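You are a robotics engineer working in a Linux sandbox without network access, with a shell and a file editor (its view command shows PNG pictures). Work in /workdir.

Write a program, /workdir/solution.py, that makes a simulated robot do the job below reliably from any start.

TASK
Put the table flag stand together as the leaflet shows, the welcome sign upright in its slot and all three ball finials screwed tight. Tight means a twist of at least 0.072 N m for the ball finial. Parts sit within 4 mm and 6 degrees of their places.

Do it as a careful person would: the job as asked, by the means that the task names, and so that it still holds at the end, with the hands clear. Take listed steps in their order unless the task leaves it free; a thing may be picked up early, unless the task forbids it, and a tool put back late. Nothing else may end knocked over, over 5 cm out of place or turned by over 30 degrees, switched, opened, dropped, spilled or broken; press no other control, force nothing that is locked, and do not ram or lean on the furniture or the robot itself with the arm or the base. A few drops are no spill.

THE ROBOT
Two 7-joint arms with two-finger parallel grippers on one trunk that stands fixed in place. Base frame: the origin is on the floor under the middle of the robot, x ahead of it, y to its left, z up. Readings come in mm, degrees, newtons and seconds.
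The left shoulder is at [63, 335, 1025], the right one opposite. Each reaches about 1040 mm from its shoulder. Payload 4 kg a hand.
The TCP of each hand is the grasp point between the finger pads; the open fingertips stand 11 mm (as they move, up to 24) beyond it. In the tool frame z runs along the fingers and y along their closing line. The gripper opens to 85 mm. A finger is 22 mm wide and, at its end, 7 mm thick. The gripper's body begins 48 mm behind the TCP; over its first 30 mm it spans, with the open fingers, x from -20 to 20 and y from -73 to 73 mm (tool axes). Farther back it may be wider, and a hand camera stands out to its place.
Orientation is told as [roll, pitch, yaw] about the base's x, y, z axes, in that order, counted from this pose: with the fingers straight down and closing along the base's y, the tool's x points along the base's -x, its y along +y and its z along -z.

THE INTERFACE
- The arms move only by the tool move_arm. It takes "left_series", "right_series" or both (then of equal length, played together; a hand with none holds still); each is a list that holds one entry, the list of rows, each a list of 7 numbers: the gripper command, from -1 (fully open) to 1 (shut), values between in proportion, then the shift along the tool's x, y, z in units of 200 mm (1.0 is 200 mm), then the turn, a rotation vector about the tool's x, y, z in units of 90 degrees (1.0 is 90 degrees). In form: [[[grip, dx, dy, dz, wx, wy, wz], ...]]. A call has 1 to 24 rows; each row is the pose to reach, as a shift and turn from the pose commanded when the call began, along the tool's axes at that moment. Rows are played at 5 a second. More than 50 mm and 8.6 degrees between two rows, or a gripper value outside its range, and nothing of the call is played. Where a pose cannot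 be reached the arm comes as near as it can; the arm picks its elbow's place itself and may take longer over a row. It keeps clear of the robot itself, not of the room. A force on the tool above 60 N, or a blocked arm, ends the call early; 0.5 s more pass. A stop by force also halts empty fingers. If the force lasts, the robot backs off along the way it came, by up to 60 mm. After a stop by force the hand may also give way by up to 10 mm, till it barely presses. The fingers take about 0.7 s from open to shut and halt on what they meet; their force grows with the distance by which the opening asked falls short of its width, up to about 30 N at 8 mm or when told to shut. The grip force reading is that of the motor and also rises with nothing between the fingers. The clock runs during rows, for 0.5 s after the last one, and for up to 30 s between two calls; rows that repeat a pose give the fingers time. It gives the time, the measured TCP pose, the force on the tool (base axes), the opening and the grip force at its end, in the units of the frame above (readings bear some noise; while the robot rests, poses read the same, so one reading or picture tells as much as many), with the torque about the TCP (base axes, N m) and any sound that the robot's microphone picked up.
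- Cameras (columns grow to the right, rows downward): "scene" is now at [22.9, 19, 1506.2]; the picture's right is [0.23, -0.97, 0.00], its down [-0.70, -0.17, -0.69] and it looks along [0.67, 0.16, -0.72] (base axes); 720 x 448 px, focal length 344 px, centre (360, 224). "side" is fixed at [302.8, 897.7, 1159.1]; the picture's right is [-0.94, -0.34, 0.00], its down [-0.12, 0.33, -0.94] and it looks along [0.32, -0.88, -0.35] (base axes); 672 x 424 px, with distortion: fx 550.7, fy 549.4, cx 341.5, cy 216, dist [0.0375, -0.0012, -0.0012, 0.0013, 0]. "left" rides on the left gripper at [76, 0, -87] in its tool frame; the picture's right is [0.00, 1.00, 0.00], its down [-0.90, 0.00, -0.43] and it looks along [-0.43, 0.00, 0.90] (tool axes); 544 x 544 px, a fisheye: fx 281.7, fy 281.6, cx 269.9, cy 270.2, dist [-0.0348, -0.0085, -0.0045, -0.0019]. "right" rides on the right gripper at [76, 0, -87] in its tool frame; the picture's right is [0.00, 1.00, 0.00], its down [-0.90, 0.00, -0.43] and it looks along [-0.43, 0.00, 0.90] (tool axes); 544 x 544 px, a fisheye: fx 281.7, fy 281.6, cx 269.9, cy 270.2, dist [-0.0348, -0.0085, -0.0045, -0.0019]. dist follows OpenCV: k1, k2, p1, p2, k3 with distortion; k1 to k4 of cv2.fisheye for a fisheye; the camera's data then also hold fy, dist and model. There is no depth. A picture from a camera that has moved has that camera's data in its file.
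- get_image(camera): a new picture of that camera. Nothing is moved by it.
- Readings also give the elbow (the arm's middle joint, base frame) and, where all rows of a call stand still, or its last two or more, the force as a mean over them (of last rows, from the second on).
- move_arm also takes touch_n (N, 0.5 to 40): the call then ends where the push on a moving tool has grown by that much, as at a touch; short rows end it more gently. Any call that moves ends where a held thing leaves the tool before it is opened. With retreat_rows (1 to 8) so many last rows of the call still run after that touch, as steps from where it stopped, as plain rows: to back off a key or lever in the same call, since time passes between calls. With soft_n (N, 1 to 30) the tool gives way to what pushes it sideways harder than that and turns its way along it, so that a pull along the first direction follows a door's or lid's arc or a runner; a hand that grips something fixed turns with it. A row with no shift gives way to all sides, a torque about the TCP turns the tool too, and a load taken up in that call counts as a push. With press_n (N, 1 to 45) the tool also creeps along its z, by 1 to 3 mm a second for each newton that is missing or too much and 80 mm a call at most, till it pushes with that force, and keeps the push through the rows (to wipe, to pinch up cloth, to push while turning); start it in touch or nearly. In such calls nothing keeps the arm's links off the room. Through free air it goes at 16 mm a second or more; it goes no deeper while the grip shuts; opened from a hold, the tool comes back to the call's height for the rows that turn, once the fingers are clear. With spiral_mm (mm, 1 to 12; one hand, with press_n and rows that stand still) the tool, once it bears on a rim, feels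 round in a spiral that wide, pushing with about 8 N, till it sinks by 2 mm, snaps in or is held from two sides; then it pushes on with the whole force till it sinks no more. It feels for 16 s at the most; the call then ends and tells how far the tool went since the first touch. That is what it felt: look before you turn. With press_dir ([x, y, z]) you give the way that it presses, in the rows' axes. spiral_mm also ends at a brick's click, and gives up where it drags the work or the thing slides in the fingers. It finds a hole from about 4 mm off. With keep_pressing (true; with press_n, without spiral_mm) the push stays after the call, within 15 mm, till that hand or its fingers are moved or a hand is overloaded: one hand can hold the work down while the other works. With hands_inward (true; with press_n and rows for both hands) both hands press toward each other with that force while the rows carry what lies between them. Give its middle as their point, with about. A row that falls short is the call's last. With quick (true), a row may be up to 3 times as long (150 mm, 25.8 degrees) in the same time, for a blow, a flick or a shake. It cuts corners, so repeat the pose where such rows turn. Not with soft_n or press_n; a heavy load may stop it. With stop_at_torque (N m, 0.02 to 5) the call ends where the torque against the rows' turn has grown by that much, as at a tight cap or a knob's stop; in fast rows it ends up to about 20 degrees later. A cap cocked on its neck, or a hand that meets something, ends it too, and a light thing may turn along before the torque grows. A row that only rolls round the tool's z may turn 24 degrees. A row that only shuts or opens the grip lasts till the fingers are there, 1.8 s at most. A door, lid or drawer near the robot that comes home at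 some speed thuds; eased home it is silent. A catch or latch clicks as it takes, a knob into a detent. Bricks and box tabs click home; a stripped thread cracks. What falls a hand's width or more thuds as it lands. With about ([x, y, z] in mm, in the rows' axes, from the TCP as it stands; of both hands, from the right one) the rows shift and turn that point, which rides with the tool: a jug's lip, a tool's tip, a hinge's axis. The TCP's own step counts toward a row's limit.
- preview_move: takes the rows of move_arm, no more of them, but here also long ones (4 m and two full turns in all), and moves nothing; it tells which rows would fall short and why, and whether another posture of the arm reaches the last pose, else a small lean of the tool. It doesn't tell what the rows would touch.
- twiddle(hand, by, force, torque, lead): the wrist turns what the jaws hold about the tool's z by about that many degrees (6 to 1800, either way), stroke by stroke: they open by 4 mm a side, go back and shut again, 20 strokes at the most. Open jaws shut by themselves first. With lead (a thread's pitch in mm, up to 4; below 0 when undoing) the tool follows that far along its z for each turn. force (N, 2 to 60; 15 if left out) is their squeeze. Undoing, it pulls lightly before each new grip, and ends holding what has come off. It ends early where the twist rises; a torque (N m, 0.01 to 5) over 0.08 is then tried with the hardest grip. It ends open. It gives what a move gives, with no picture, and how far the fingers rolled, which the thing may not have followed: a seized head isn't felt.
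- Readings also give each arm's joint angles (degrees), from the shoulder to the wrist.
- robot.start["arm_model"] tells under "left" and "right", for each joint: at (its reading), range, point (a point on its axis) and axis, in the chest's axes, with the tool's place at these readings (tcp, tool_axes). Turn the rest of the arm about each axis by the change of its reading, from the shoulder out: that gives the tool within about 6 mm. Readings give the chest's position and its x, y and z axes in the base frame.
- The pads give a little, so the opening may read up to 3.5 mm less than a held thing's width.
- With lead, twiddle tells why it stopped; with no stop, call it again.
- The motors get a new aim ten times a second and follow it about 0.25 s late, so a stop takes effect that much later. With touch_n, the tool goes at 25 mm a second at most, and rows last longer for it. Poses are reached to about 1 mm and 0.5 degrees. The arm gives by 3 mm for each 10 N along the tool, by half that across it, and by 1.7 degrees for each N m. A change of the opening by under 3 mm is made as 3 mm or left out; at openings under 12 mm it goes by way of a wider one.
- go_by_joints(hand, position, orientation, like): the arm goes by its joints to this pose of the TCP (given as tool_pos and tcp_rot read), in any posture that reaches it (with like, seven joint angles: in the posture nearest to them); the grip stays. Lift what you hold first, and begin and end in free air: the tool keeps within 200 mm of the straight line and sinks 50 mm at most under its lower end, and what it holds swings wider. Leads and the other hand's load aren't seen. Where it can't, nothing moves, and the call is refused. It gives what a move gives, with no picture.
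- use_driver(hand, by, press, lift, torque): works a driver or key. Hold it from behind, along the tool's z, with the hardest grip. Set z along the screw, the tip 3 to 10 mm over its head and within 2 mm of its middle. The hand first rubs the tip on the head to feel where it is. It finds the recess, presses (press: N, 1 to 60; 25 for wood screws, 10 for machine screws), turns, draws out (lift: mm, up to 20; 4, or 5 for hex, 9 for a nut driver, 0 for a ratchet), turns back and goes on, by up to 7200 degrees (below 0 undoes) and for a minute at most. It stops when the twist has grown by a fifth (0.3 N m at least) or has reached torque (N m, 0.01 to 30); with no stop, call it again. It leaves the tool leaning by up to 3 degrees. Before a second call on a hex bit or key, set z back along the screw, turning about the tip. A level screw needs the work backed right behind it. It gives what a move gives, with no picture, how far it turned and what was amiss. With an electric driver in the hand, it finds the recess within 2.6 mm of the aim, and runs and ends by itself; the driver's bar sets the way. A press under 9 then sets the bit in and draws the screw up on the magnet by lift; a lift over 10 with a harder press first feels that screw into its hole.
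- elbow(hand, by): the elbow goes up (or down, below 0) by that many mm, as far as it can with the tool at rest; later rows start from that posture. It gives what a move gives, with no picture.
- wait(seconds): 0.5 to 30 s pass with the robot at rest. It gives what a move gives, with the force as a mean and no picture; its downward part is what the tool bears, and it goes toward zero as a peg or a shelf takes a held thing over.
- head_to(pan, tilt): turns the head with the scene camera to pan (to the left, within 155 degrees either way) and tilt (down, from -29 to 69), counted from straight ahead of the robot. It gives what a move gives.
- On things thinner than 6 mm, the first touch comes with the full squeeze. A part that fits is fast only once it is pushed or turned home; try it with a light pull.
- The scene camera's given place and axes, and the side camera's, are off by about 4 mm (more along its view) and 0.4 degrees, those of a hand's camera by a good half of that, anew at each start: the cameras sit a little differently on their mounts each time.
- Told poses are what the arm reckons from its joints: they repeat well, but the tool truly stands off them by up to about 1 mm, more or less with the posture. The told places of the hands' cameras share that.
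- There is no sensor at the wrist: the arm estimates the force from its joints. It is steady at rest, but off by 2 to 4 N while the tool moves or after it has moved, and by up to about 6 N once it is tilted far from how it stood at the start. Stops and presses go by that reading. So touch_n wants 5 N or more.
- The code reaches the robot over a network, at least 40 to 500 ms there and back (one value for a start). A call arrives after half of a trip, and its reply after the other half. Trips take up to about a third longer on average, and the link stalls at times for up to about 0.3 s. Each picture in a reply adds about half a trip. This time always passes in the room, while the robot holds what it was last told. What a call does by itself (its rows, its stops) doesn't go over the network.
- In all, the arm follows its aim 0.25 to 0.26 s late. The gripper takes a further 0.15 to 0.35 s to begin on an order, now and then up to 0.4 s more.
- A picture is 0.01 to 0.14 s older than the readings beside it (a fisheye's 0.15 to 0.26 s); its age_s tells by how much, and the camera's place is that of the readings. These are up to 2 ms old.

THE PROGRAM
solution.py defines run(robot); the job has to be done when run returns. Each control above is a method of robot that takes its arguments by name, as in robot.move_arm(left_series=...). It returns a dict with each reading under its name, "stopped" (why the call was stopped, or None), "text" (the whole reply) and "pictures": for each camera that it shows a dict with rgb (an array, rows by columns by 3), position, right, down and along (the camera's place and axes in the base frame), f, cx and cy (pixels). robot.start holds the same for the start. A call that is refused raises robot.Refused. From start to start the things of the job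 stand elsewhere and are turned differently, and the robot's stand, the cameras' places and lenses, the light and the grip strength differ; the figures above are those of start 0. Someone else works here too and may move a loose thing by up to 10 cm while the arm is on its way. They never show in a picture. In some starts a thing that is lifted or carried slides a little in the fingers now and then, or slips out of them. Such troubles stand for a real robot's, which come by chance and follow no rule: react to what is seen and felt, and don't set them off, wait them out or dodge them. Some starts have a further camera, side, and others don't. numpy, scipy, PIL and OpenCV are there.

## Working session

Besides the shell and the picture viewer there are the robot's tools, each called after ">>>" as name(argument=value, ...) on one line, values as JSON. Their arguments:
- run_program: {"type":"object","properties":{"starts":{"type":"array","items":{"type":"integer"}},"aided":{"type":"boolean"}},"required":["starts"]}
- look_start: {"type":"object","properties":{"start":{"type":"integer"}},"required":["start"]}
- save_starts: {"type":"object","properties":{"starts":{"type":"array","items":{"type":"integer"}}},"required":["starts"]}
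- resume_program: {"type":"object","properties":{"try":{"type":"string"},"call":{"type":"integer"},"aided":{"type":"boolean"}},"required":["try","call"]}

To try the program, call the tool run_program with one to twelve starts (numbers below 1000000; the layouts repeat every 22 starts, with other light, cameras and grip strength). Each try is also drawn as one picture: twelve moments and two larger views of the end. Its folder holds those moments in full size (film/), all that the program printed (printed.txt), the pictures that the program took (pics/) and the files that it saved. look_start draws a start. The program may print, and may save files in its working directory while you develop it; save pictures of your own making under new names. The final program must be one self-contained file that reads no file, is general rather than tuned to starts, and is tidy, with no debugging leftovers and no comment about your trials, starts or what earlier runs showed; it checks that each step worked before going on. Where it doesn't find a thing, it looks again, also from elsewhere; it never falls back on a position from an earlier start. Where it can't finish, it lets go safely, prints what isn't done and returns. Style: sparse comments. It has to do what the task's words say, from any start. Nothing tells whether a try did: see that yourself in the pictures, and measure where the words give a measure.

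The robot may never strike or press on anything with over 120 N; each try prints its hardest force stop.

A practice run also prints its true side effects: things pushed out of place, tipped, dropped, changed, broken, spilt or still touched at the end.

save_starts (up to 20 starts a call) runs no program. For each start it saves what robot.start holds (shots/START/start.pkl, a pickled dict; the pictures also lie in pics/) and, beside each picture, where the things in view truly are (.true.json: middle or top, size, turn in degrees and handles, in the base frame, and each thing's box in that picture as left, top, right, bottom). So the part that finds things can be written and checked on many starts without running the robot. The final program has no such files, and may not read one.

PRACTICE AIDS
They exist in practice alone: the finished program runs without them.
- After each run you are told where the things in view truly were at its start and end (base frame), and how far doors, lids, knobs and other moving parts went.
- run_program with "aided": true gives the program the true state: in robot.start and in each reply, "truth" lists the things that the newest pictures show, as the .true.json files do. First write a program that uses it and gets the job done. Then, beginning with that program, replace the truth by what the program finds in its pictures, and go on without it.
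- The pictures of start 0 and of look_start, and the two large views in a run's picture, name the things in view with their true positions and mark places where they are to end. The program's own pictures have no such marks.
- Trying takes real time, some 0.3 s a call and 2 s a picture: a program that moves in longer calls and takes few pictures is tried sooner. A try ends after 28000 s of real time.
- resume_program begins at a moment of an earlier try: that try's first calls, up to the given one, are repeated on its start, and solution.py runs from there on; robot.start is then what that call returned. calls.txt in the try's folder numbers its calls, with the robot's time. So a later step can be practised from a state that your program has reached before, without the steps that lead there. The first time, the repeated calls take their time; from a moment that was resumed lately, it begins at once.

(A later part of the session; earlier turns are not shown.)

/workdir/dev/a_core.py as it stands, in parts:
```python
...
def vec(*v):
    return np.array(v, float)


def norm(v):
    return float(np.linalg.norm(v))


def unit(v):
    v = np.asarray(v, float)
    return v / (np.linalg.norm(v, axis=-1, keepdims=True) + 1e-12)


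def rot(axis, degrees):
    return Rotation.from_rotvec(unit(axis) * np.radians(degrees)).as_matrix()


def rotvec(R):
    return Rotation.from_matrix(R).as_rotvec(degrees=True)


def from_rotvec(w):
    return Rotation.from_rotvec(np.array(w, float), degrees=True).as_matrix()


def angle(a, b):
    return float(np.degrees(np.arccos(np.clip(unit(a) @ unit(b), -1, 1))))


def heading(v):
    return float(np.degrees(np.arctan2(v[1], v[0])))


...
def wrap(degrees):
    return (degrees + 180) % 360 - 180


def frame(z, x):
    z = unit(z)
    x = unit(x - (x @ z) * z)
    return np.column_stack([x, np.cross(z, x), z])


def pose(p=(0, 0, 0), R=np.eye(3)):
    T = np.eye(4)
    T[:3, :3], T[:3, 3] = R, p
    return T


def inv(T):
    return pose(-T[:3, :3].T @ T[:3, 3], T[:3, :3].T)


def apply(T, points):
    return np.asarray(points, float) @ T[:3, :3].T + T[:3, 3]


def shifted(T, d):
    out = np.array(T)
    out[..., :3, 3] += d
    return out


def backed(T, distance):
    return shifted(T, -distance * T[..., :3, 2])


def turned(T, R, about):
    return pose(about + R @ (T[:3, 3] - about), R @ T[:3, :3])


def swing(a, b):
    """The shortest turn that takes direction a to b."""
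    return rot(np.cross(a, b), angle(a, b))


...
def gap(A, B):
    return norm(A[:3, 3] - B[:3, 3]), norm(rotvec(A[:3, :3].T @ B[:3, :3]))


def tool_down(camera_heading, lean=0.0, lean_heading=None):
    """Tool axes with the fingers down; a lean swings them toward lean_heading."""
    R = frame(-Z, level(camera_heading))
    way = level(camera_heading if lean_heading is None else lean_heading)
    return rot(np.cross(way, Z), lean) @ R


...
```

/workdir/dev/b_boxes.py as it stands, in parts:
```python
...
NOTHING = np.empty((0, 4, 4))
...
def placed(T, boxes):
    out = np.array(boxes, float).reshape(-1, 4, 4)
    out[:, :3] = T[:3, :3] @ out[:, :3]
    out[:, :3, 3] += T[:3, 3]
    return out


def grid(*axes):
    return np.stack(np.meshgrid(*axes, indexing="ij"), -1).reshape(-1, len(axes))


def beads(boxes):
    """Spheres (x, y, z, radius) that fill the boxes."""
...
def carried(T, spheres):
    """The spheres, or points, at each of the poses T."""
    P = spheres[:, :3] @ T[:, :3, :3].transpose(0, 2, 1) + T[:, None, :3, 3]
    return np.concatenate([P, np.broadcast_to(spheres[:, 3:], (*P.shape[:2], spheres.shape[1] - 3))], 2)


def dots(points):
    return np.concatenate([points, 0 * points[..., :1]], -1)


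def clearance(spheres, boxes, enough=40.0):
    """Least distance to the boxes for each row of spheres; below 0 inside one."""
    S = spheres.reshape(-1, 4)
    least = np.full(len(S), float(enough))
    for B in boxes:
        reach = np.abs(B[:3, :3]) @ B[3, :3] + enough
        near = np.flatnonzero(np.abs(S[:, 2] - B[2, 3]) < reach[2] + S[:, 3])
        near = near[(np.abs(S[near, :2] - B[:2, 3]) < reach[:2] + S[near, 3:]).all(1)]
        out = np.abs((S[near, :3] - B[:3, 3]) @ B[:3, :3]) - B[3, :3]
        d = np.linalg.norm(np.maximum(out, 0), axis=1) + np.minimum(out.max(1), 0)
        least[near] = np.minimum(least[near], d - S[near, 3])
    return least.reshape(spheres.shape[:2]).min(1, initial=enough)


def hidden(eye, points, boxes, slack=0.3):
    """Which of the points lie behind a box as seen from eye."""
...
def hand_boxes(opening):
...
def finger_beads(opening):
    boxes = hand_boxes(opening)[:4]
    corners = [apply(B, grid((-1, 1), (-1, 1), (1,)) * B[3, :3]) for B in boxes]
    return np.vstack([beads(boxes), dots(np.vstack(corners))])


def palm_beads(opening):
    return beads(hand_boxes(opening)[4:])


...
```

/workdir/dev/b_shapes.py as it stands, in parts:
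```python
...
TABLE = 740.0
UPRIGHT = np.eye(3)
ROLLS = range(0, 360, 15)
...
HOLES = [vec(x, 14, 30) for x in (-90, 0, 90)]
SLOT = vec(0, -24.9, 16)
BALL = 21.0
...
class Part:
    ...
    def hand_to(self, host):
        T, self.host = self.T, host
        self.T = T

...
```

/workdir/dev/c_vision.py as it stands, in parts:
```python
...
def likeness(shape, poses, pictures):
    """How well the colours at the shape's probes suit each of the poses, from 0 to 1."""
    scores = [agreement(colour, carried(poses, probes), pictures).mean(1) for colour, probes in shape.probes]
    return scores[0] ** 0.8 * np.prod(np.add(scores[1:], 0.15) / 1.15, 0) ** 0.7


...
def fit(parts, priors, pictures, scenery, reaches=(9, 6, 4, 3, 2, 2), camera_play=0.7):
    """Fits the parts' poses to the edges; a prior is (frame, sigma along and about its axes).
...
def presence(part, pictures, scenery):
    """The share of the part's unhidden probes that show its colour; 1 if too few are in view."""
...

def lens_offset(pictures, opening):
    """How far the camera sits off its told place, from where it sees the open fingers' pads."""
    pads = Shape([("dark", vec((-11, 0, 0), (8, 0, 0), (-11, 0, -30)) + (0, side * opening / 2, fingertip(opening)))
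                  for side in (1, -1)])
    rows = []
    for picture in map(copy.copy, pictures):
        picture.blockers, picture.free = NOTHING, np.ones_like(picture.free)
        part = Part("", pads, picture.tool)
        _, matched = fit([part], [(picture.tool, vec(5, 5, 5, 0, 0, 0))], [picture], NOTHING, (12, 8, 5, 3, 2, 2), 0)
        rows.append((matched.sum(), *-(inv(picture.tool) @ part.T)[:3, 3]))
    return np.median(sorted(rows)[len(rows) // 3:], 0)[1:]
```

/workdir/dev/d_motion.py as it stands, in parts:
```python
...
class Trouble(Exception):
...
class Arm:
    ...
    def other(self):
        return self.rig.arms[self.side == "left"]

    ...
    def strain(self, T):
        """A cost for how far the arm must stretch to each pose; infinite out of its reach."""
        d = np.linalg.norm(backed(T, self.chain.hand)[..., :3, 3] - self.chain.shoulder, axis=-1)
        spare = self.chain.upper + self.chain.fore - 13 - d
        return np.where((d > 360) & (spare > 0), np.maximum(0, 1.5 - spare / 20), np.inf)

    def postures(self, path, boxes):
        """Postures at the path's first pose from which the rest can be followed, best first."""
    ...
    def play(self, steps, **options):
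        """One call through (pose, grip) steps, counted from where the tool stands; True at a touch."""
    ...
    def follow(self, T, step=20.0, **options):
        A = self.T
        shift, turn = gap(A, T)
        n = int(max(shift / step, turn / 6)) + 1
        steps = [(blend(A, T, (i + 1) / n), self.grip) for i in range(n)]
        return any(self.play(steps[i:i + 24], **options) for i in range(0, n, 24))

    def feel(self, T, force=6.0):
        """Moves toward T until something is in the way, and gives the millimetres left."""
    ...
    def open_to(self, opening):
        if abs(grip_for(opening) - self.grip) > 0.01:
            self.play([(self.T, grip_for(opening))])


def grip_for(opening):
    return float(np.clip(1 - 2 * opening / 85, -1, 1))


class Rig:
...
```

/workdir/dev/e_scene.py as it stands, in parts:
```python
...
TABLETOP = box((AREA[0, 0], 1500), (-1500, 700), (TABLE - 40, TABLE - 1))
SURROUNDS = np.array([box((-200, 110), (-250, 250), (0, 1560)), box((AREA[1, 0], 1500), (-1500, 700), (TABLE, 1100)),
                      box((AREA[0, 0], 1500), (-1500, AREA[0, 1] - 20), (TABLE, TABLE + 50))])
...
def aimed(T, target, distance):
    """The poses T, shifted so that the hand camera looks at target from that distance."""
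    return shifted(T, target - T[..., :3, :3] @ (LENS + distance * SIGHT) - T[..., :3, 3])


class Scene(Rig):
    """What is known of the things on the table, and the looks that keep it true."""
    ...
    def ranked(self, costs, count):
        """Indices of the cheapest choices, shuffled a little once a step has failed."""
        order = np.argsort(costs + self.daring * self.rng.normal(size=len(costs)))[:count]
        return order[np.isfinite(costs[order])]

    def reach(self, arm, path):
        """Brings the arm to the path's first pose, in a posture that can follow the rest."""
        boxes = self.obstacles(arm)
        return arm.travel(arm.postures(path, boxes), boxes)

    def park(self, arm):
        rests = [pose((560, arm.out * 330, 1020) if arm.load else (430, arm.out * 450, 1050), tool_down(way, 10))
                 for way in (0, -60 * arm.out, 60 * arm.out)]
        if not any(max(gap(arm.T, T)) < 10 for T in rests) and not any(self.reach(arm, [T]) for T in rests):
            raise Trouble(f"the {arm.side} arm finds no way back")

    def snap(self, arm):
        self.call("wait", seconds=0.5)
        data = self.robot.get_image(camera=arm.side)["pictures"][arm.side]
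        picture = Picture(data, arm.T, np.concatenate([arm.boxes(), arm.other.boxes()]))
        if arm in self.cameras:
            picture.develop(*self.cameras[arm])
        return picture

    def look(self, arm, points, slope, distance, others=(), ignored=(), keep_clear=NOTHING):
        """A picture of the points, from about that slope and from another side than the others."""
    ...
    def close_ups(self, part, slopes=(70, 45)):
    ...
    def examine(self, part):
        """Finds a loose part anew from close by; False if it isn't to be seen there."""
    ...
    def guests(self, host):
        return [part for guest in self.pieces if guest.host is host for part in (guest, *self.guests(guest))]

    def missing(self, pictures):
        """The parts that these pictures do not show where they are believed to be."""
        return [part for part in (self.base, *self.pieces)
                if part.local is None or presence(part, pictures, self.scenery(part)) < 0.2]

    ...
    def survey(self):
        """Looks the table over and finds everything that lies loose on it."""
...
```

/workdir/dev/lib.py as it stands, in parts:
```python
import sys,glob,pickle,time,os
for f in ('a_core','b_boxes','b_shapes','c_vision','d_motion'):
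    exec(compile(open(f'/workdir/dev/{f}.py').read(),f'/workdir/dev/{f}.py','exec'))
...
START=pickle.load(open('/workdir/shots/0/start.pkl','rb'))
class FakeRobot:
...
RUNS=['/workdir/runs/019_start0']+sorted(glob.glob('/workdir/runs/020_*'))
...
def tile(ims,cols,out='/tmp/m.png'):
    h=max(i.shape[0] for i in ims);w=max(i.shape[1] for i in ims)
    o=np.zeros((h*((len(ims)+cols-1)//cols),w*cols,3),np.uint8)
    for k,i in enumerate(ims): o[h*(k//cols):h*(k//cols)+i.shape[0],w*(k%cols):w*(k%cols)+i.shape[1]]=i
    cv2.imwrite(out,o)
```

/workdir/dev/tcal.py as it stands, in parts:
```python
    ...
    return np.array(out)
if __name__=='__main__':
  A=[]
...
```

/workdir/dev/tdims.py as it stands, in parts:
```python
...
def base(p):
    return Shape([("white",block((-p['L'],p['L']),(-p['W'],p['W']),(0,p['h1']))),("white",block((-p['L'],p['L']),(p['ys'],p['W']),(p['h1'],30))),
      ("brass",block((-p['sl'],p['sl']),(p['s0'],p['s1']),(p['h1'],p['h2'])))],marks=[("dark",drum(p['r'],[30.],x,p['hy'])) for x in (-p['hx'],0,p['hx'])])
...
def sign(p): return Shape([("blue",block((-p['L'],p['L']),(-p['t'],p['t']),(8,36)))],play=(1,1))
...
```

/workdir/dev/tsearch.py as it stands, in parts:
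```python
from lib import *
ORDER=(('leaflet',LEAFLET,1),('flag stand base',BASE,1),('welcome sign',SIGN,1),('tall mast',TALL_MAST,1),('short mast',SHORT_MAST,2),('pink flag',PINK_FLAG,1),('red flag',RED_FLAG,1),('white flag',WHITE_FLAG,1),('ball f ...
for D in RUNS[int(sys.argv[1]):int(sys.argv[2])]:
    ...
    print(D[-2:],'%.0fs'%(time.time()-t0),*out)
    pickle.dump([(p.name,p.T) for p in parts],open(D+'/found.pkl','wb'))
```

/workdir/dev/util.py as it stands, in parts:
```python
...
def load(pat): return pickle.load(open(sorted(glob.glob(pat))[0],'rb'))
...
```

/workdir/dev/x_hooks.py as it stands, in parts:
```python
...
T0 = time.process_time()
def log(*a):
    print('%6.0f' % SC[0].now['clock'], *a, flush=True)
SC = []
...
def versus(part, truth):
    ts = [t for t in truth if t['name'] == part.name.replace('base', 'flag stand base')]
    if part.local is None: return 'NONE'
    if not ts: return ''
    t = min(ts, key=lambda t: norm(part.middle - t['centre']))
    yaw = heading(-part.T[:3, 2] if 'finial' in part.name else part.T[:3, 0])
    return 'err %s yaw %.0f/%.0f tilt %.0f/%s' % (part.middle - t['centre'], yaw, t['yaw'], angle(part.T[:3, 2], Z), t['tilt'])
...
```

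```bash
cd /workdir/dev; cat > f_handling.py <<'E'


# ------------------------------------------------------ picking and placing

AWAY, LIFT, HOVER = 45.0, 45.0, 8.0


class Goal:
    """The poses (seats) that a part may take on a host, and how deep it goes in at entry."""

    def __init__(self, host, seats, costs=0.0, depth=0.0, entry=()):
        self.host, self.seats, self.depth, self.entry = host, np.array(seats), depth, entry
        self.costs = np.zeros(len(seats)) + costs

    @property
    def T(self):
        return self.host.T if self.host else np.eye(4)

    @property
    def up(self):
        return self.T[:3, 2]

    def offset(self, part):
        """From the nearest seat: how far the part's leading end is aside and above, and its tilt."""
        local = inv(self.T) @ part.T
        seat = self.seats[np.linalg.norm(self.seats[:, :3, :3] - local[:3, :3], axis=(1, 2)).argmin()]
        end = apply(inv(seat), np.mean(self.entry, 0) - self.depth * Z)
        off = apply(local, end) - apply(seat, end)
        return norm(off[:2]), off[2], angle(local[:3, 2], seat[:3, 2])


def crowding(stations, opening, boxes):
    """A cost for how tightly the hand fits through each row of poses; infinite where it doesn't."""
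    def room(spheres, obstacles, enough):
        spheres = carried(stations.reshape(-1, 4, 4), spheres)
        return clearance(spheres, obstacles, enough).reshape(stations.shape[:2]).min(1)

    fingers, palm = room(finger_beads(opening), boxes, 5), room(palm_beads(opening), [TABLETOP, *boxes], 16)
    fits = (fingers > 0.6) & (palm > 4) & (room(finger_beads(opening), [TABLETOP], 1) > 0.3)
    return np.where(fits, (5 - fingers) / 2 + (16 - palm) / 6, np.inf)


def with_retreat(T):
    return np.stack([backed(T, d) for d in np.linspace(0, AWAY, 4)], -3)


def lifted(T):
    return shifted(T, LIFT * Z)


class Handler(Scene):
    def pinches(self, arm, part, grasps, ignored):
        """Tool poses that can take the part where it is, raised off what it rests on, with their costs."""
        boxes = np.concatenate([SURROUNDS, self.scenery(part, *ignored)])
        T = part.T @ grasps.T
        keep = np.isfinite(arm.strain(shifted(T, 3 * Z))) & (T[:, 2, 2] < 0.05)
        T, cost, depth = T[keep], grasps.cost[keep], grasps.depth[keep]
        up = unit(Z - T[:, 2, 1:2] * T[:, :3, 1])
        bite = -depth * (up * T[:, :3, 2]).sum(1) + 11 * np.abs((up * T[:, :3, 0]).sum(1))
        fingers = np.vstack([finger_beads(grasps.opening), finger_beads(grasps.width)[-16:]])
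        near = [TABLETOP, *(B for B in boxes if clearance(dots(part.middle[None, None]), [B], 100)[0] < 100)]
        tight = np.arange(len(T))
        while len(tight):
            tight = tight[(clearance(carried(T[tight], fingers), near, 1) < 0.8) & (bite[tight] >= grasps.bite)]
            T[tight] = shifted(T[tight], 0.5 * up[tight])
            bite[tight] -= 0.5
        keep = bite >= grasps.bite
        T, cost = T[keep], cost[keep] + 4 * grasps.bite / bite[keep]
        stations = np.concatenate([with_retreat(T), shifted(T, LIFT / 2 * Z)[:, None], lifted(T)[:, None]], 1)
        cost += arm.strain(stations).max(1) + crowding(stations, grasps.opening, boxes)
        order = self.ranked(cost, 60)
        return T[order], cost[order]

    def placings(self, arm, part, holds, costs, opening, goal, ignored=(), stay=0.0):
        """The best (cost, hold, seat) for the part, held with the tool at one of holds in its frame."""
        seats = goal.T @ goal.seats
        own = clearance(carried(seats, beads(part.shape.boxes)), self.scenery(part, goal.host, *ignored), 4)
        hold, seat = grid(np.arange(len(holds)), np.flatnonzero(own > 0)).T
        T = seats[seat] @ holds[hold]
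        rises = [shifted(T, k * (goal.depth + 2 * HOVER) * goal.up)[:, None] for k in (0.3, 0.6, 1)]
        stations = np.concatenate([with_retreat(T), *rises], 1)
        outward = (unit(T[:, :3, 3] - arm.chain.shoulder) * T[:, :3, 2])[:, :2].sum(1)
        cost = (costs[hold] + goal.costs[seat] + (4 - own[seat]) / 2 + arm.strain(stations).max(1) - outward
                + stay * np.linalg.norm(T[:, :3, :3] - arm.T[:3, :3], axis=(1, 2)))
        order = self.ranked(cost, 400)
        boxes = np.concatenate([SURROUNDS, self.scenery(part, *ignored)])
        cost = cost[order] + crowding(stations[order], opening, boxes)
        return [(cost[i], hold[order[i]], seat[order[i]]) for i in self.ranked(cost, 25)]

    def can_follow(self, arm, path):
        return len(arm.postures(path, np.concatenate([[TABLETOP], SURROUNDS, self.scenery(arm.load)]))) > 0

    def plan(self, part, goal, ignored=()):
        """The best (arm, grasps, tool pose, seat) to take the part to the goal, or None."""
        options = []
        for arm in self.arms:
            for grasps in part.shape.grasps:
                T, costs = self.pinches(arm, part, grasps, ignored)
                holds = inv(part.T) @ T
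                for cost, hold, seat in self.placings(arm, part, holds, costs, grasps.opening, goal, ignored):
                    options.append((cost, arm, grasps, T[hold], seat))
        for i in self.ranked(np.array([option[0] for option in options]), 60):
            _, arm, grasps, T, seat = options[i]
            end = goal.T @ goal.seats[seat] @ inv(part.T) @ T
            if (self.can_follow(arm, [backed(T, AWAY), T, lifted(T)])
                    and self.can_follow(arm, self.way_in(end, goal))):
                return arm, grasps, T, seat
        return None

    @staticmethod
    def way_in(T, goal):
        return [shifted(T, (goal.depth + HOVER) * goal.up), T, backed(T, AWAY)]

    def approach(self, arm, path, opening):
        """Goes to the start of a straight way toward a grasp."""
        arm.open_to(opening)
        if not self.reach(arm, [backed(path[0], AWAY), *path]):
            raise Trouble(f"the {arm.side} arm finds no way there")

    def close_in(self, arm, T, width, shut=0.0):
        arm.follow(backed(T, AWAY))
        arm.way_out = arm.opening
        if arm.feel(T) > 3:
            raise Trouble("something is in the fingers' way")
        arm.open_to(shut)
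        if not width - 4 < arm.opening < width + 2.5:
            raise Trouble(f"the fingers closed to {arm.opening:.0f} mm")

    def let_go(self, arm):
        """Opens the hand as wide as it came in and draws it back."""
        if arm.way_out is not None:
            arm.open_to(arm.way_out)
            arm.way_out = arm.load = None
            arm.feel(backed(arm.T, AWAY), 12)

    def pick(self, part, arm, grasps, T):
        self.park(arm.other)
        self.approach(arm, [T, lifted(T)], grasps.opening)
        before, contact = part.T, backed(T, -15)[:3, 3]
        pictures, scenery = [self.snap(arm)], self.scenery(part)
        if presence(part, pictures, scenery) < 0.3:
            raise Trouble(f"the {part.name} has moved")
        fit([part], [(pose(contact), vec(2.5, 2.5, 0.3, 0.5, 0.5, 4))], pictures, scenery, (7, 5, 3, 2, 2), 0)
        change = part.T @ inv(before)
        shift = (apply(change, contact) - contact) * (1, 1, 0)
        T = shifted(turned(T, rot(Z, rotvec(change[:3, :3])[2]), contact), shift)
        self.close_in(arm, T, grasps.width, grasps.shut)
        part.hand_to(arm)
        arm.load, arm.grasps = part, grasps
        arm.follow(lifted(arm.T), 8)
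        self.fit_load(arm, [self.snap(arm)])

    def fit_load(self, arm, pictures, host=None):
        """Finds how the part sits in the hand, and with it where the host is."""
        part, scenery = arm.load, self.scenery(arm.load, host)
        if arm.opening < arm.grasps.width - 4:
            raise Trouble(f"the {part.name} has left the tool")
        grip = backed(arm.T, -15)
        parts, priors = [part], [(grip, vec(2.5, 0.7, 2.5, 3, 10, 3))]
        if host:
            parts, priors = [host, part], [self.prior(host), *priors]
        before = [p.T for p in parts]
        starts = [part.T, slid(part, grip, pictures, self.rng)]
        results = []
        for start in starts:
            for p, T in zip(parts, before[:-1] + [start]):
                p.T = T
            seen, matched = fit(parts, priors, pictures, scenery)
            results.append((matched.sum() - 0.15 * seen.sum(), [p.T for p in parts]))
        for p, T in zip(parts, results[int(results[1][0] > 1.1 * results[0][0] + 3)][1]):
            p.T = T
        if presence(part, pictures, self.scenery(part)) < 0.3:
            raise Trouble(f"the {part.name} has left the tool")
        if host and presence(host, pictures, self.scenery(host)) < 0.3:
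            raise Trouble(f"the {host.name} has moved")

    def prior(self, part):
        """How far a part of the stand may be from where it is believed to be."""
        if part is self.base:
            return part.T, vec(3, 3, 1, 0.1, 0.1, 1.5)
        if part in self.masts:
            return part.T @ pose((0, 0, 15)), vec(1.5, 1.5, 1, 2, 2, 0)
        return part.T, vec(2, 2, 2, 3, 3, 0 if part in self.finials else 10)

    def carry(self, arm, goal):
        """Brings the held part over the goal; True if it had to go by the joints."""
        holds = inv(arm.load.local)[None]
        for _, _, seat in self.placings(arm, arm.load, holds, np.zeros(1), arm.grasps.opening, goal, stay=self.staying):
            path = self.way_in(goal.T @ goal.seats[seat] @ holds[0], goal)
            self.seat = seat
            if max(gap(arm.T, path[0])) < 20:
                arm.follow(path[0], 5)
                return False
            self.park(arm.other)
            if self.reach(arm, path):
                return True
        raise Trouble(f"the {arm.load.name} can't be placed as it is held")

    def insert(self, arm, goal):
        part, helper = arm.load, arm.other
        self.staying, viewed = 0.0, False

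        def watch():
            pictures = [self.snap(arm)] + ([self.snap(helper)] if viewed else [])
            points = np.vstack([apply(goal.T, goal.entry) + rise * goal.up for rise in (1.5, 5)])
            screens = np.concatenate([self.scenery(), arm.boxes()])
            own = pictures if hidden(pictures[0].eye, points, screens).mean() < 0.5 else []
            if not viewed:
                path = np.concatenate([placed(T, hand_boxes(arm.grasps.opening)) for T in self.way_in(at(0), goal)])
                for _ in range(2 - len(own)):
                    new = self.look(helper, points, 20 if goal.host in self.masts else 40, 150, own, keep_clear=path)
                    own, pictures = own + new, pictures + new
            self.fit_load(arm, pictures, goal.host)

        def at(height):
            return shifted(goal.T @ goal.seats[self.seat], height * goal.up) @ inv(part.local)

        for _ in range(7):
            viewed &= not self.carry(arm, goal)
            watch()
            self.staying, viewed = 4.0, True
            if max(gap(arm.T, at(goal.depth + HOVER))) > 3:
                continue
            arm.follow(at(goal.depth + 4), 3)
            part_way = max(goal.depth - 14, -1)
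            arm.feel(at(part_way))
            watch()
            aside, above, tilt = goal.offset(part)
            if aside < 1.8 and tilt < 6 and above < max(part_way, 0) + min(goal.depth / 2, 3):
                if part_way < 0 or arm.feel(at(-1)) < 6:
                    part.hand_to(goal.host)
                    part.local = goal.seats[self.seat]
                    self.let_go(arm)
                    return self.confirm(part, goal, [self.snap(arm), self.snap(helper)])
            arm.follow(shifted(arm.T, (goal.depth + HOVER - goal.offset(part)[1]) * goal.up), 5)
        raise Trouble(f"the {part.name} doesn't go in")

    def confirm(self, part, goal, pictures):
        """Checks in the pictures that a placed part sits in its seat."""
        parts = [goal.host, part]
        fit(parts, [self.prior(p) for p in parts], pictures, self.scenery(*parts))
        aside, above, tilt = goal.offset(part)
        if presence(part, pictures, self.scenery(part)) < 0.3 or aside > 3 or above > 3 or tilt > 7:
            part.hand_to(None)
            raise Trouble(f"the {part.name} isn't in its place")

    def free_spots(self, part):
        """Places on the open table for the part, as it lies now but turned any way."""
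        spots = dots(grid(np.arange(550, 700, 20), np.arange(-300, 460, 20), (TABLE + 10,)))[:, None]
        room = clearance(spots, self.scenery(part), 110)
        cost = -room / 15 + np.linalg.norm(spots[:, 0, :3] - part.middle, axis=1) / 200
        seats, costs = [], []
        for i in self.ranked(cost, 8):
            for yaw in range(0, 360, 30):
                R = rot(Z, yaw) @ part.T[:3, :3]
                foot = vec(*(R @ part.shape.middle)[:2], (part.shape.corners @ R[2]).min() - 1.5)
                seats.append(pose(vec(*spots[i, 0, :2], TABLE) - foot, R))
                costs.append(cost[i])
        return np.array(seats), np.array(costs)

    def put_down(self, arm, goal):
        part, self.staying = arm.load, 0.0
        self.carry(arm, goal)
        arm.feel(goal.seats[self.seat] @ inv(part.local))
        part.hand_to(None)
        self.let_go(arm)

    def set_aside(self, part, goal=None):
        """Moves a loose part to open table; with a goal, to where it can be taken there from."""
        seats, costs = self.free_spots(part)
        here = part.T
        for _ in range(12):
            plan = self.plan(part, Goal(None, seats, costs, 15))
            if not plan:
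                break
            part.T = seats[plan[3]]
            useful = not goal or self.plan(part, goal)
            part.T = here
            if useful:
                self.pick(part, *plan[:3])
                self.put_down(plan[0], Goal(None, seats[plan[3], None], depth=15))
                return True
            costs[plan[3] % 12::12] += 3
        return False

    def fetch(self, part, goal):
        """Picks the part up so that it can go to the goal, after clearing the way if need be."""
        for _ in range(4):
            self.find(part)
            plan = self.plan(part, goal)
            if plan:
                return self.pick(part, *plan[:3])
            ends = part.middle, apply(goal.T, goal.seats[0, :3, 3])
            near = [other for other in self.flags + self.finials if other is not part and not other.host
                    and other.local is not None and min(norm(other.middle - end) for end in ends) < 130]
            hindrances = (other for other in near if self.plan(part, goal, [other]))
            if not (any(self.find(other) and self.set_aside(other) for other in hindrances)
                    or self.set_aside(part, goal)):
                break
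        raise Trouble(f"there is no grasp for the {part.name}")

    def find(self, part):
        for _ in range(3):
            if part.local is not None and self.examine(part):
                if not [other for other in self.missing(self.last_look) if other.local is not None]:
                    return True
                self.survey()
                if part.local is not None and self.examine(part):
                    return True
            self.survey()
        raise Trouble(f"the {part.name} isn't to be found")
E
python - <<'E'
s=open('c_vision.py').read()
s=s.replace('''def lens_offset(''','''def slid(part, grip, pictures, rng):
    """The held part's best pose by its colours, if it has slid or turned between the pads."""
    best, sigma = part.T, vec(7, 0, 7, 0, 20, 0)
    for scale in (1, 0.5, 0.25):
        noise = rng.normal(0, scale * sigma, (300, 6))
        moves = np.tile(np.eye(4), (300, 1, 1))
        moves[1:, :3, :3], moves[1:, :3, 3] = from_rotvec(noise[1:, 3:]), noise[1:, :3]
        poses = grip @ moves @ inv(grip) @ best
        best = poses[likeness(part.shape, poses, pictures).argmax()]
    return best


def lens_offset(''')
open('c_vision.py','w').write(s)
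s=open('b_boxes.py').read()
s=s.replace("return least.reshape(spheres.shape[:2]).min(1, initial=enough)","return least.reshape(spheres.shape[:2]).min(1, initial=enough)")
open('b_boxes.py','w').write(s)
E
cat > g_job.py <<'E'


# ----------------------------------------------------------------- the job

PITCH = 0.82
THREAD = 5.0
FLIP = rot(X, 180)


def top_of(mast):
    return mast.shape.corners[:, 2].max()


class Job(Handler):
    def slot_goal(self):
        return Goal(self.base, [pose(SLOT - 8 * Z, rot(Z, turn)) for turn in (0, 180)], 0, 8,
                    SLOT + grid((-48, 48), (0,), (0,)))

    def hole_goal(self, hole):
        return Goal(self.base, [pose(hole - 21 * Z, rot(Z, roll)) for roll in ROLLS], 0, 21, [hole])

    def sleeve_goal(self, mast):
        along = heading(mast.T[:3, :3].T @ self.base.T[:3, 0])
        turns = np.repeat(np.arange(-75, 76, 15), 2)
        seats = [pose((0, 0, top_of(mast) - 34.6), rot(Z, along + turn) @ (FLIP if i % 2 else UPRIGHT))
                 for i, turn in enumerate(turns)]
        return Goal(mast, seats, (turns != 0) + np.abs(turns) / 20, 62, [top_of(mast) * Z])

    def stud_goal(self, mast):
        return Goal(mast, [pose((top_of(mast) - 2) * Z, rot(Z, roll)) for roll in ROLLS], 0, 2, [top_of(mast) * Z])

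    def mast_in(self, hole):
        spot = apply(self.base.T, hole - 21 * Z)
        return next((mast for mast in self.masts if mast.host is self.base and norm(mast.T[:3, 3] - spot) < 10), None)

    def on(self, host, candidates):
        return next((part for part in candidates if part.host is host and host), None)

    def mount(self, candidates, make_goal):
        """Puts one of the loose candidates in its seat."""
        arm = next((arm for arm in self.arms if arm.load), None)
        if arm and (arm.load not in candidates or self.daring > 1):
            self.put_down(arm, Goal(None, *self.free_spots(arm.load), 15))
        if not any(arm.load for arm in self.arms):
            loose = [part for part in candidates if not part.host]
            known = [part for part in loose if part.local is not None]
            direct = (part for part in known if len(known) > 1 and self.plan(part, make_goal()))
            self.fetch(next(direct, (known or loose)[0]), make_goal())
        self.insert(next(arm for arm in self.arms if arm.load), make_goal())

    def inspect(self, mast, pictures):
        """Fits a mast and what it carries to the pictures."""
        parts = [mast, *self.guests(mast)]
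        fit(parts, [self.prior(part) for part in parts], pictures, self.scenery(*parts))
        for part in parts:
            if presence(part, pictures, self.scenery(part)) < 0.2:
                raise Trouble(f"the {part.name} has moved")

    def shaft_grips(self, arm, mast, turn=0.0, keep_clear=NOTHING):
        """Paths that take a mast by its shaft from the side and turn it, as (cost, path), the best first."""
        foot = mast.T[:3, 3]
        heights = np.arange(46, top_of(mast) - 75, 6.0)
        ways = grid(np.arange(-100, 101, 8.0), (70, 80, 88), heights)
        T = np.array([backed(pose(apply(mast.T, height * Z), tool_down(way, lean)), 13) for way, lean, height in ways])
        arcs = np.stack([turned(np.eye(4), rot(Z, k * turn), foot) @ T for k in np.linspace(0, 1, 5)], 1)
        stations = np.concatenate([with_retreat(T), arcs[:, 1:-1], with_retreat(arcs[:, -1])], 1)
        cost = arm.strain(stations).max(1) + np.abs(ways[:, 1] - 80) / 15 + np.abs(ways[:, 2] - 56) / 20
        near = self.ranked(cost, 400)
        riders = self.guests(mast)
        cost = (cost[near] + crowding(with_retreat(T[near]), 26, np.concatenate([NOTHING] + [p.boxes for p in riders]))
                + crowding(stations[near], 26, np.concatenate([SURROUNDS, self.scenery(mast, *riders), keep_clear])))
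        return [(cost[i], arcs[near[i]]) for i in self.ranked(cost, 30)]

    def hold(self, arm, mast, path):
        self.approach(arm, path, 26)
        before = apply(inv(mast.T), backed(path[0], -13)[:3, 3])
        self.inspect(mast, [self.snap(arm)])
        shift = (apply(mast.T, before) - backed(path[0], -13)[:3, 3]) * (1, 1, 0)
        self.close_in(arm, shifted(path[0], shift), 12)
        self.inspect(mast, [self.snap(arm)])

    def flag_error(self, flag, offset=0.0):
        return wrap(heading(self.base.T[:3, 0]) + offset - heading(flag.T[:3, 0]))

    def turn_mast(self, arm, mast, degrees):
        start, n = arm.T, int(abs(degrees) / 4) + 1
        axis = backed(start, -13)[:3, 3]
        arm.play([(turned(start, rot(Z, degrees * (i + 1) / n), axis), 1.0) for i in range(n)])
        mast.T = mast.T @ pose(R=rot(Z, degrees))
        self.inspect(mast, [self.snap(arm)])

    def aim(self, flag, offset=0.0, tolerance=2.0):
        """Turns the flag's mast until the flag points along the base, or offset degrees off that."""
        mast = flag.host
        for _ in range(6):
            self.inspect(mast, self.close_ups(flag))
            error = self.flag_error(flag, offset)
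            if abs(error) < tolerance:
                return
            arm, path, turn = self.turning_plan(mast, error)
            self.park(arm.other)
            self.hold(arm, mast, path)
            self.turn_mast(arm, mast, turn)
            self.let_go(arm)
        raise Trouble(f"the {flag.name} doesn't point the right way")

    def turning_plan(self, mast, error):
        for turn in (error, error / 2, error / 3, error / 5):
            options = [(cost, arm, path) for arm in self.arms for cost, path in self.shaft_grips(arm, mast, turn)]
            for i in self.ranked(np.array([option[0] for option in options]), 30):
                _, arm, path = options[i]
                if self.can_follow(arm, [backed(path[0], AWAY), *path, backed(path[-1], AWAY)]):
                    return arm, path, turn
        raise Trouble("there is no grasp to turn the mast")

    @staticmethod
    def stroke(centre, axis, way, lean, sweep):
        """Tool poses that hold the ball at a lean and swing clockwise round its axis."""
        ways = way + np.linspace(sweep / 2, -sweep / 2, int(np.ceil(sweep / 7.5)) + 1)
        return np.array([backed(pose(centre, swing(Z, axis) @ tool_down(w, lean)), 16) for w in ways])

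    def screwing_plan(self, finial):
        """The hand that turns the finial with its stroke, and the other's path to the shaft."""
        mast, centre = finial.host, apply(finial.T, BALL * Z)
        boxes = np.concatenate([SURROUNDS, self.scenery(finial, mast)])
        options = []
        for arm in self.arms:
            for side, lean, sweep in grid((-30, -15, 0, 15, 30), (18, 25, 32, 40), (60, 90, 120, 150)):
                shape = heading(centre - arm.chain.shoulder) + side, lean, sweep
                arc = self.stroke(centre, Z, *shape)[::2]
                stations = np.concatenate([arc, with_retreat(arc[0]), with_retreat(arc[-1])])
                cost = arm.strain(stations).max() / 2 + lean / 20 + 400 / sweep + abs(side) / 40
                if np.isfinite(cost):
                    options.append((cost + crowding(stations[None], 30, boxes)[0], arm, shape, stations))
        for i in self.ranked(np.array([option[0] for option in options]), 25):
            _, arm, shape, stations = options[i]
            if self.can_follow(arm, [backed(stations[0], AWAY), *stations[:-8]]):
                swept = np.concatenate([placed(T, hand_boxes(30)) for T in stations[::2]])
                swept[:, 3, :3] += 8
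                for _, path in self.shaft_grips(arm.other, mast, 0, swept)[:10]:
                    if self.can_follow(arm.other, [backed(path[0], AWAY), path[0]]):
                        return arm, shape, path[:1]
        raise Trouble("there is no way to turn the finial")

    def tighten(self, finial):
        """Turns the finial down its thread, and on until the pads slip, while the other hand holds the mast."""
        mast = finial.host
        self.inspect(mast, self.close_ups(finial, (35,)))
        arm, shape, path = self.screwing_plan(finial)
        self.park(arm)
        self.hold(arm.other, mast, path)
        sweep = shape[2]

        def arc(sunk=0.0):
            return self.stroke(apply(finial.T, (BALL - sunk) * Z), mast.T[:3, 2], *shape)

        self.approach(arm, arc()[::3], 30)
        self.inspect(mast, [self.snap(arm), self.snap(arm.other)])
        self.close_in(arm, arc()[0], 18)
        arm.open_to(30)
        heights = [self.finial_height(finial, arm.other)]
        seated = top_of(mast) - 2 - THREAD
        for _ in range(14):
            for i in range(int(np.ceil(360 / sweep))):
                poses = arc(min(PITCH * sweep * i / 360, max(0, heights[-1] - seated)))
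                arm.play([(poses[0], grip_for(30))] + [(T, 1.0) for T in poses])
                if not 14 < arm.opening < 21:
                    raise Trouble("the finial isn't between the fingers")
                arm.play([(arm.T, grip_for(30))] + [(T, grip_for(30)) for T in poses[-2::-1]])
            heights.append(self.finial_height(finial, arm.other))
            if heights[-1] < seated + 1 and heights[-2] - heights[-1] < PITCH / 3:
                self.tight.add(finial)
                break
            if len(heights) > 3 and heights[-4] - heights[-1] < PITCH / 2:
                break
        self.let_go(arm)
        self.park(arm)
        self.let_go(arm.other)
        if finial not in self.tight:
            raise Trouble("the finial doesn't go down its thread")

    def finial_height(self, finial, arm):
        pictures, mast = [self.snap(arm)], finial.host
        fit([finial], [(finial.T, vec(0.5, 0.5, 3, 0.5, 0.5, 0))], pictures, self.scenery(finial), (5, 3, 2, 2), 0)
        return finial.local[2, 3]

    def steps(self):
        """What is still to do, in the leaflet's order, as (description, action) lists of equal rank."""
        left, middle, right = masts = [self.mast_in(hole) for hole in HOLES]
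        if self.sign.host is not self.base:
            return [("put the sign in its slot", lambda: self.mount([self.sign], self.slot_goal))]
        todo = [("set a mast", lambda i=i: self.mount(self.masts[:1] if i == 1 else self.masts[1:],
                                                      lambda: self.hole_goal(HOLES[i])))
                for i in (0, 2, 1) if not masts[i]]
        if todo:
            return todo
        for flag in self.flags:
            if flag.host in masts and flag not in self.aimed and not self.on(flag.host, self.finials):
                return [(f"turn the {flag.name}", lambda: (self.aim(flag, tolerance=4), self.aimed.add(flag)))]
        todo = [(f"put the {self.flags[i].name} on", lambda i=i: self.mount([self.flags[i]], lambda: self.sleeve_goal(masts[i])))
                for i in (2, 0, 1) if self.flags[i].host is not masts[i]]
        if todo:
            return todo
        for mast in (left, right, middle):
            finial = self.on(mast, self.finials)
            if finial not in self.tight and mast is right and abs(self.flag_error(self.flags[1])) < 25:
                back = 40 * np.sign(self.base.T[0, 1])
                return [("turn the red flag aside", lambda: self.aim(self.flags[1], back, 10))]
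            if not finial:
                return [("put a finial on", lambda: self.mount(self.finials, lambda: self.stud_goal(mast)))]
            if finial not in self.tight:
                return [("screw a finial tight", lambda: self.tighten(finial))]
        return [(f"turn the {flag.name}", lambda flag=flag: (self.aim(flag), self.straight.add(flag)))
                for flag in self.flags[::-1] if flag not in self.straight]

    def recover(self):
        """Gets the hands out of the work after a failed step, and looks again."""
        for arm in sorted(self.arms, key=lambda arm: -arm.T[2, 3]):
            if arm.load:
                try:
                    arm.feel(shifted(arm.T, 30 * Z), 10)
                    self.fit_load(arm, [self.snap(arm)])
                except Trouble:
                    arm.load.hand_to(None)
                    self.let_go(arm)
            else:
                self.let_go(arm)
        self.survey()

    def assemble(self):
        self.tight, self.aimed, self.straight = set(), set(), set()
        failures = 0
        self.survey()
        while failures < 6:
            try:
                self.daring = 0.3 * failures
                if failures:
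                    self.recover()
                if self.base.local is None:
                    self.find(self.base)
                todo = self.steps()
                if not todo:
                    return True
                description, action = todo[failures // 2 % len(todo)]
                action()
                failures = 0
            except (Trouble, self.robot.Refused) as trouble:
                print(f"Could not {description}: {trouble}")
                failures += 1
        return False


def run(robot):
    job = Job(robot)
    done = job.assemble()
    for arm in job.arms:
        job.park(arm)
    print("The flag stand is together." if done else f"Not done: {job.steps()[0][0]}, and what follows it.")
E
sed -i "s/for f in ('a_core','b_boxes','b_shapes','c_vision','d_motion'):/for f in ('a_core','b_boxes','b_shapes','c_vision','d_motion','e_scene','f_handling','g_job'):/" lib.py
cat > tplan.py <<'E'
from lib import *
def desc(plan,part):
    arm,g,T,seat=plan
    return '%s w%.0f lean%.0f'%(arm.side[0],g.width,angle(T[:3,2],-Z))
def load_job(D):
    j=Job(FakeRobot(START)); j.cameras={1:1}
    for n,T in pickle.load(open(D+'/found.pkl','rb')):
        p=[p for p in j.parts if p.name==n.replace('flag stand ','') and p.local is None][0]; p.T=T
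    return j
def mount(j,cands,goal,out):
    for p in cands:
        if p.host: continue
        plan=j.plan(p,goal)
        if plan: out.append(p.name[:4]+':'+desc(plan,p)+('/%d'%(15*(plan[3]//2)-75) if 'flag' in p.name else '')); break
    else:
        p=[p for p in cands if not p.host][0]; plan=j.plan(p,Goal(None,*j.free_spots(p),15))
        out.append('!!'+p.name[:4]+(':aside '+desc(plan,p) if plan else ':NONE')); plan=[0,0,0,10 if 'flag' in p.name else 0]
    p.host=goal.host; p.local=goal.seats[10 if 'flag' in p.name else plan[3]]
    return p
if __name__=='__main__':
  for D in RUNS[int(sys.argv[1]):int(sys.argv[2])]:
    j=load_job(D); out=[]; t0=time.time()
    mount(j,[j.sign],j.slot_goal(),out)
    for i in (0,2,1): mount(j,j.masts[:1] if i==1 else j.masts[1:],j.hole_goal(HOLES[i]),out)
    ms=[j.mast_in(h) for h in HOLES]
    for i in (2,0,1): mount(j,[j.flags[i]],j.sleeve_goal(ms[i]),out)
    for i in (0,2,1):
        if i==2:
            b=40*np.sign(j.base.T[0,1]); a,path,turn=j.turning_plan(ms[1],b); out.append('turn%.0f'%turn); ms[1].T=ms[1].T@pose(R=rot(Z,b))
        f=mount(j,j.finials,j.stud_goal(ms[i]),out)
        try: a,sh,path=j.screwing_plan(f); out.append('[%s %.0f/%.0f]'%(a.side[0],sh[1],sh[2]))
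        except Trouble: out.append('!!NOSCREW')
    print(D[-2:],'%.0fs'%(time.time()-t0),'|'.join(out),flush=True)
E
python tsearch.py 0 7 > /tmp/a.txt & python tsearch.py 7 13 | grep -o '!![a-z]*[0-9/-]*'; wait;  grep -o '!![a-z]*[0-9/-]*' /tmp/a.txt; python tplan.py 0 7 > /tmp/a.txt 2>&1 & python tplan.py 7 13; wait; cat /tmp/a.txt
```

```text
!!l79/7/-0
!!l75/6/-0
!!ws11/6/-1
!!rf18/29/50
!!rf23/29/44
!!pf21/52/-99
!!l78/5/-0
!!rf23/65/-142
!!bf51/0/-171
!!
37 6s welc:l w4 lean15|shor:l w12 lean45|shor:l w12 lean45|tall:l w12 lean45|whit:r w55 lean5/0|!!pink:NONE|red :l w55 lean25/0|ball:r w18 lean29|[l 18/150]|turn40|ball:l w18 lean28|[l 32/120]|ball:l w18 lean16|[l 32/120]
38 7s welc:l w4 lean18|shor:r w12 lean45|shor:l w12 lean46|tall:l w12 lean45|whit:r w55 lean6/0|!!pink:aside r w14 lean59|red :r w2 lean44/0|ball:l w18 lean30|[l 18/150]|turn40|ball:l w18 lean14|[r 25/120]|!!ball:NONE|[l 32/120]
39 6s welc:l w4 lean1|shor:r w12 lean45|shor:l w12 lean45|tall:l w12 lean45|whit:r w2 lean30/75|pink:l w2 lean30/0|red :r w55 lean5/0|ball:r w18 lean27|[l 18/150]|turn40|!!ball:NONE|[l 32/120]|!!ball:NONE|[l 25/120]
40 6s welc:l w4 lean1|shor:l w12 lean45|shor:r w12 lean45|tall:l w12 lean45|!!whit:aside l w14 lean32|pink:r w14 lean74/60|red :r w2 lean40/-15|ball:l w18 lean12|[l 18/120]|turn40|ball:r w18 lean34|[l 32/120]|ball:l w18 lean7|[l 25/120]
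41 6s welc:l w4 lean15|shor:l w12 lean45|shor:l w12 lean45|tall:l w12 lean45|whit:l w2 lean15/0|pink:l w2 lean14/0|red :l w55 lean33/0|ball:l w18 lean31|[l 18/120]|turn-40|ball:l w18 lean17|[l 18/150]|!!ball:NONE|[l 18/150]
43 7s !!welc:aside r w4 lean44|shor:r w12 lean45|shor:r w12 lean46|tall:l w12 lean45|whit:r w55 lean9/0|pink:r w2 lean30/0|red :r w55 lean9/0|ball:l w18 lean12|[r 25/120]|turn-40|ball:l w18 lean30|[l 18/150]|!!ball:NONE|[l 18/120]
t0 6s welc:l w4 lean1|shor:l w12 lean45|shor:r w12 lean45|tall:l w12 lean45|!!whit:NONE|pink:l w2 lean30/30|red :l w14 lean32/0|ball:l w18 lean23|[l 18/120]|turn40|ball:l w18 lean34|[l 32/120]|ball:l w18 lean28|[l 25/120]
26 6s welc:l w4 lean16|shor:r w12 lean45|shor:r w12 lean45|tall:l w12 lean45|!!whit:aside r w14 lean18|pink:l w2 lean30/15|red :r w2 lean45/0|ball:l w18 lean25|[l 25/120]|turn40|ball:l w18 lean12|[r 40/120]|ball:l w18 lean25|[l 32/120]
Traceback (most recent call last):
  File "/workdir/dev/tplan.py", line 23, in <module>
    mount(j,[j.sign],j.slot_goal(),out)
    ~~~~~^^^^^^^^^^^^^^^^^^^^^^^^^^^^^^
  File "/workdir/dev/tplan.py", line 13, in mount
    plan=j.plan(p,goal)
  File "/workdir/dev/f_handling.py", line 98, in plan
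    T, costs = self.pinches(arm, part, grasps, ignored)
               ~~~~~~~~~~~~^^^^^^^^^^^^^^^^^^^^^^^^^^^^
  File "/workdir/dev/f_handling.py", line 55, in pinches
    T = part.T @ grasps.T
        ~~~~~~~^~~~~~~~~~
ValueError: matmul: Input operand 0 does not have enough dimensions (has 0, gufunc core with signature (n?,k),(k,m?)->(n?,m?) requires 1)
```

```bash
cd /workdir/dev; cat > x_job.py <<'E'

_fit = fit
FITS = []
def fit(parts, priors, pictures, scenery, *a, **k):
    before = [p.T for p in parts]
    seen, matched = _fit(parts, priors, pictures, scenery, *a, **k)
    if parts[0].name:
        FITS.append(dict(clock=SC[0].now['clock'], pics=[p.n for p in pictures], names=[p.name for p in parts], before=before, after=[p.T for p in parts], priors=priors, scenery=scenery, seen=seen, matched=matched))
        pickle.dump(FITS[-1], open('f%03d.pkl' % len(FITS), 'wb'))
        SC[0].note = 'f%d p%s ' % (len(FITS), ','.join(str(p.n) for p in pictures)) + '; '.join('%s %s d%s %s' % (p.name[:6], ' '.join('%d/%d' % (m, s) for m, s in zip(matched[i], seen[i])), p.middle - apply(before[i], p.shape.middle), versus(p, pictures[-1].truth + pictures[0].truth)) for i, p in enumerate(parts))
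    return seen, matched
def hook(cls, name, before=None, after=None):
    f = getattr(cls, name)
    def g(s, *a, **k):
        if before: log(name, before(s, *a, **k))
        r = f(s, *a, **k)
        if after: log(' ' + name, after(s, r, *a, **k))
        return r
    setattr(cls, name, g)
hook(Scene, 'survey', lambda s: '', lambda s, r: [p.name for p in s.parts if p.local is None])
hook(Handler, 'pick', lambda s, p, a, g, T: '%s %s w%.0f lean %.0f %s' % (p.name, a.side, g.width, angle(T[:3, 2], -Z), T[:3, 3]))
hook(Handler, 'close_in', None, lambda s, r, a, T, *x: '%s open %.1f off %s F %s | %s' % (a.side, a.opening, a.T[:3, 3] - T[:3, 3], s.now[a.side + '_wrist_force'], s.note))
hook(Handler, 'fit_load', None, lambda s, r, *a: s.note)
hook(Handler, 'carry', None, lambda s, r, a, g: '%s seat %d lean %.0f' % (r, s.seat, angle(a.T[:3, 2], -Z)))
hook(Handler, 'confirm', None, lambda s, r, *a: s.note)
hook(Handler, 'set_aside', lambda s, p, *a: p.name, lambda s, r, *a: r)
hook(Goal, 'offset', None, lambda s, r, *a: np.array(r))
hook(Job, 'inspect', None, lambda s, r, *a: s.note)
hook(Job, 'turn_mast', lambda s, a, m, d: '%s %.0f' % (a.side, d))
hook(Job, 'screwing_plan', None, lambda s, r, *a: (r[0].side, np.array(r[1])))
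hook(Job, 'finial_height', None, lambda s, r, f, a: '%.2f %s' % (r - top_of(f.host), s.note))
hook(Job, 'recover', lambda s: '')
_missing = Scene.missing
def missing(s, pictures):
    r = _missing(s, pictures)
    if r: log('missing', [p.name for p in r])
    return r
Scene.missing = missing
_call = Rig.call
def call(s, name, **k):
    try: r = _call(s, name, **k)
    except s.robot.Refused as e:
        log('REFUSED', name, e); raise
    odd = {a: b for a, b in r.items() if a not in ('text', 'pictures', 'truth', 'clock', 'taken') and not a.startswith(('left_', 'right_', 'chest', 'head')) and 'allow a turn' not in a and b is not None}
    if odd: log('  !', name, str(odd)[:150])
    return r
Rig.call = call
_run = run
def run(robot):
    try: _run(robot)
    finally:
        s = SC[0]; log('cpu %.0f pictures %d' % (time.process_time() - T0, s.count))
E
cat > build.sh <<'E'
cd /workdir/dev; cat a_core.py b_boxes.py b_shapes.py c_vision.py d_motion.py e_scene.py f_handling.py g_job.py > ../solution.py
if [ "$1" != clean ]; then cat x_hooks.py x_job.py $1 >> ../solution.py; fi
python -c "exec(open('/workdir/solution.py').read())"
E
sh build.sh
```

```text
(no output)
```

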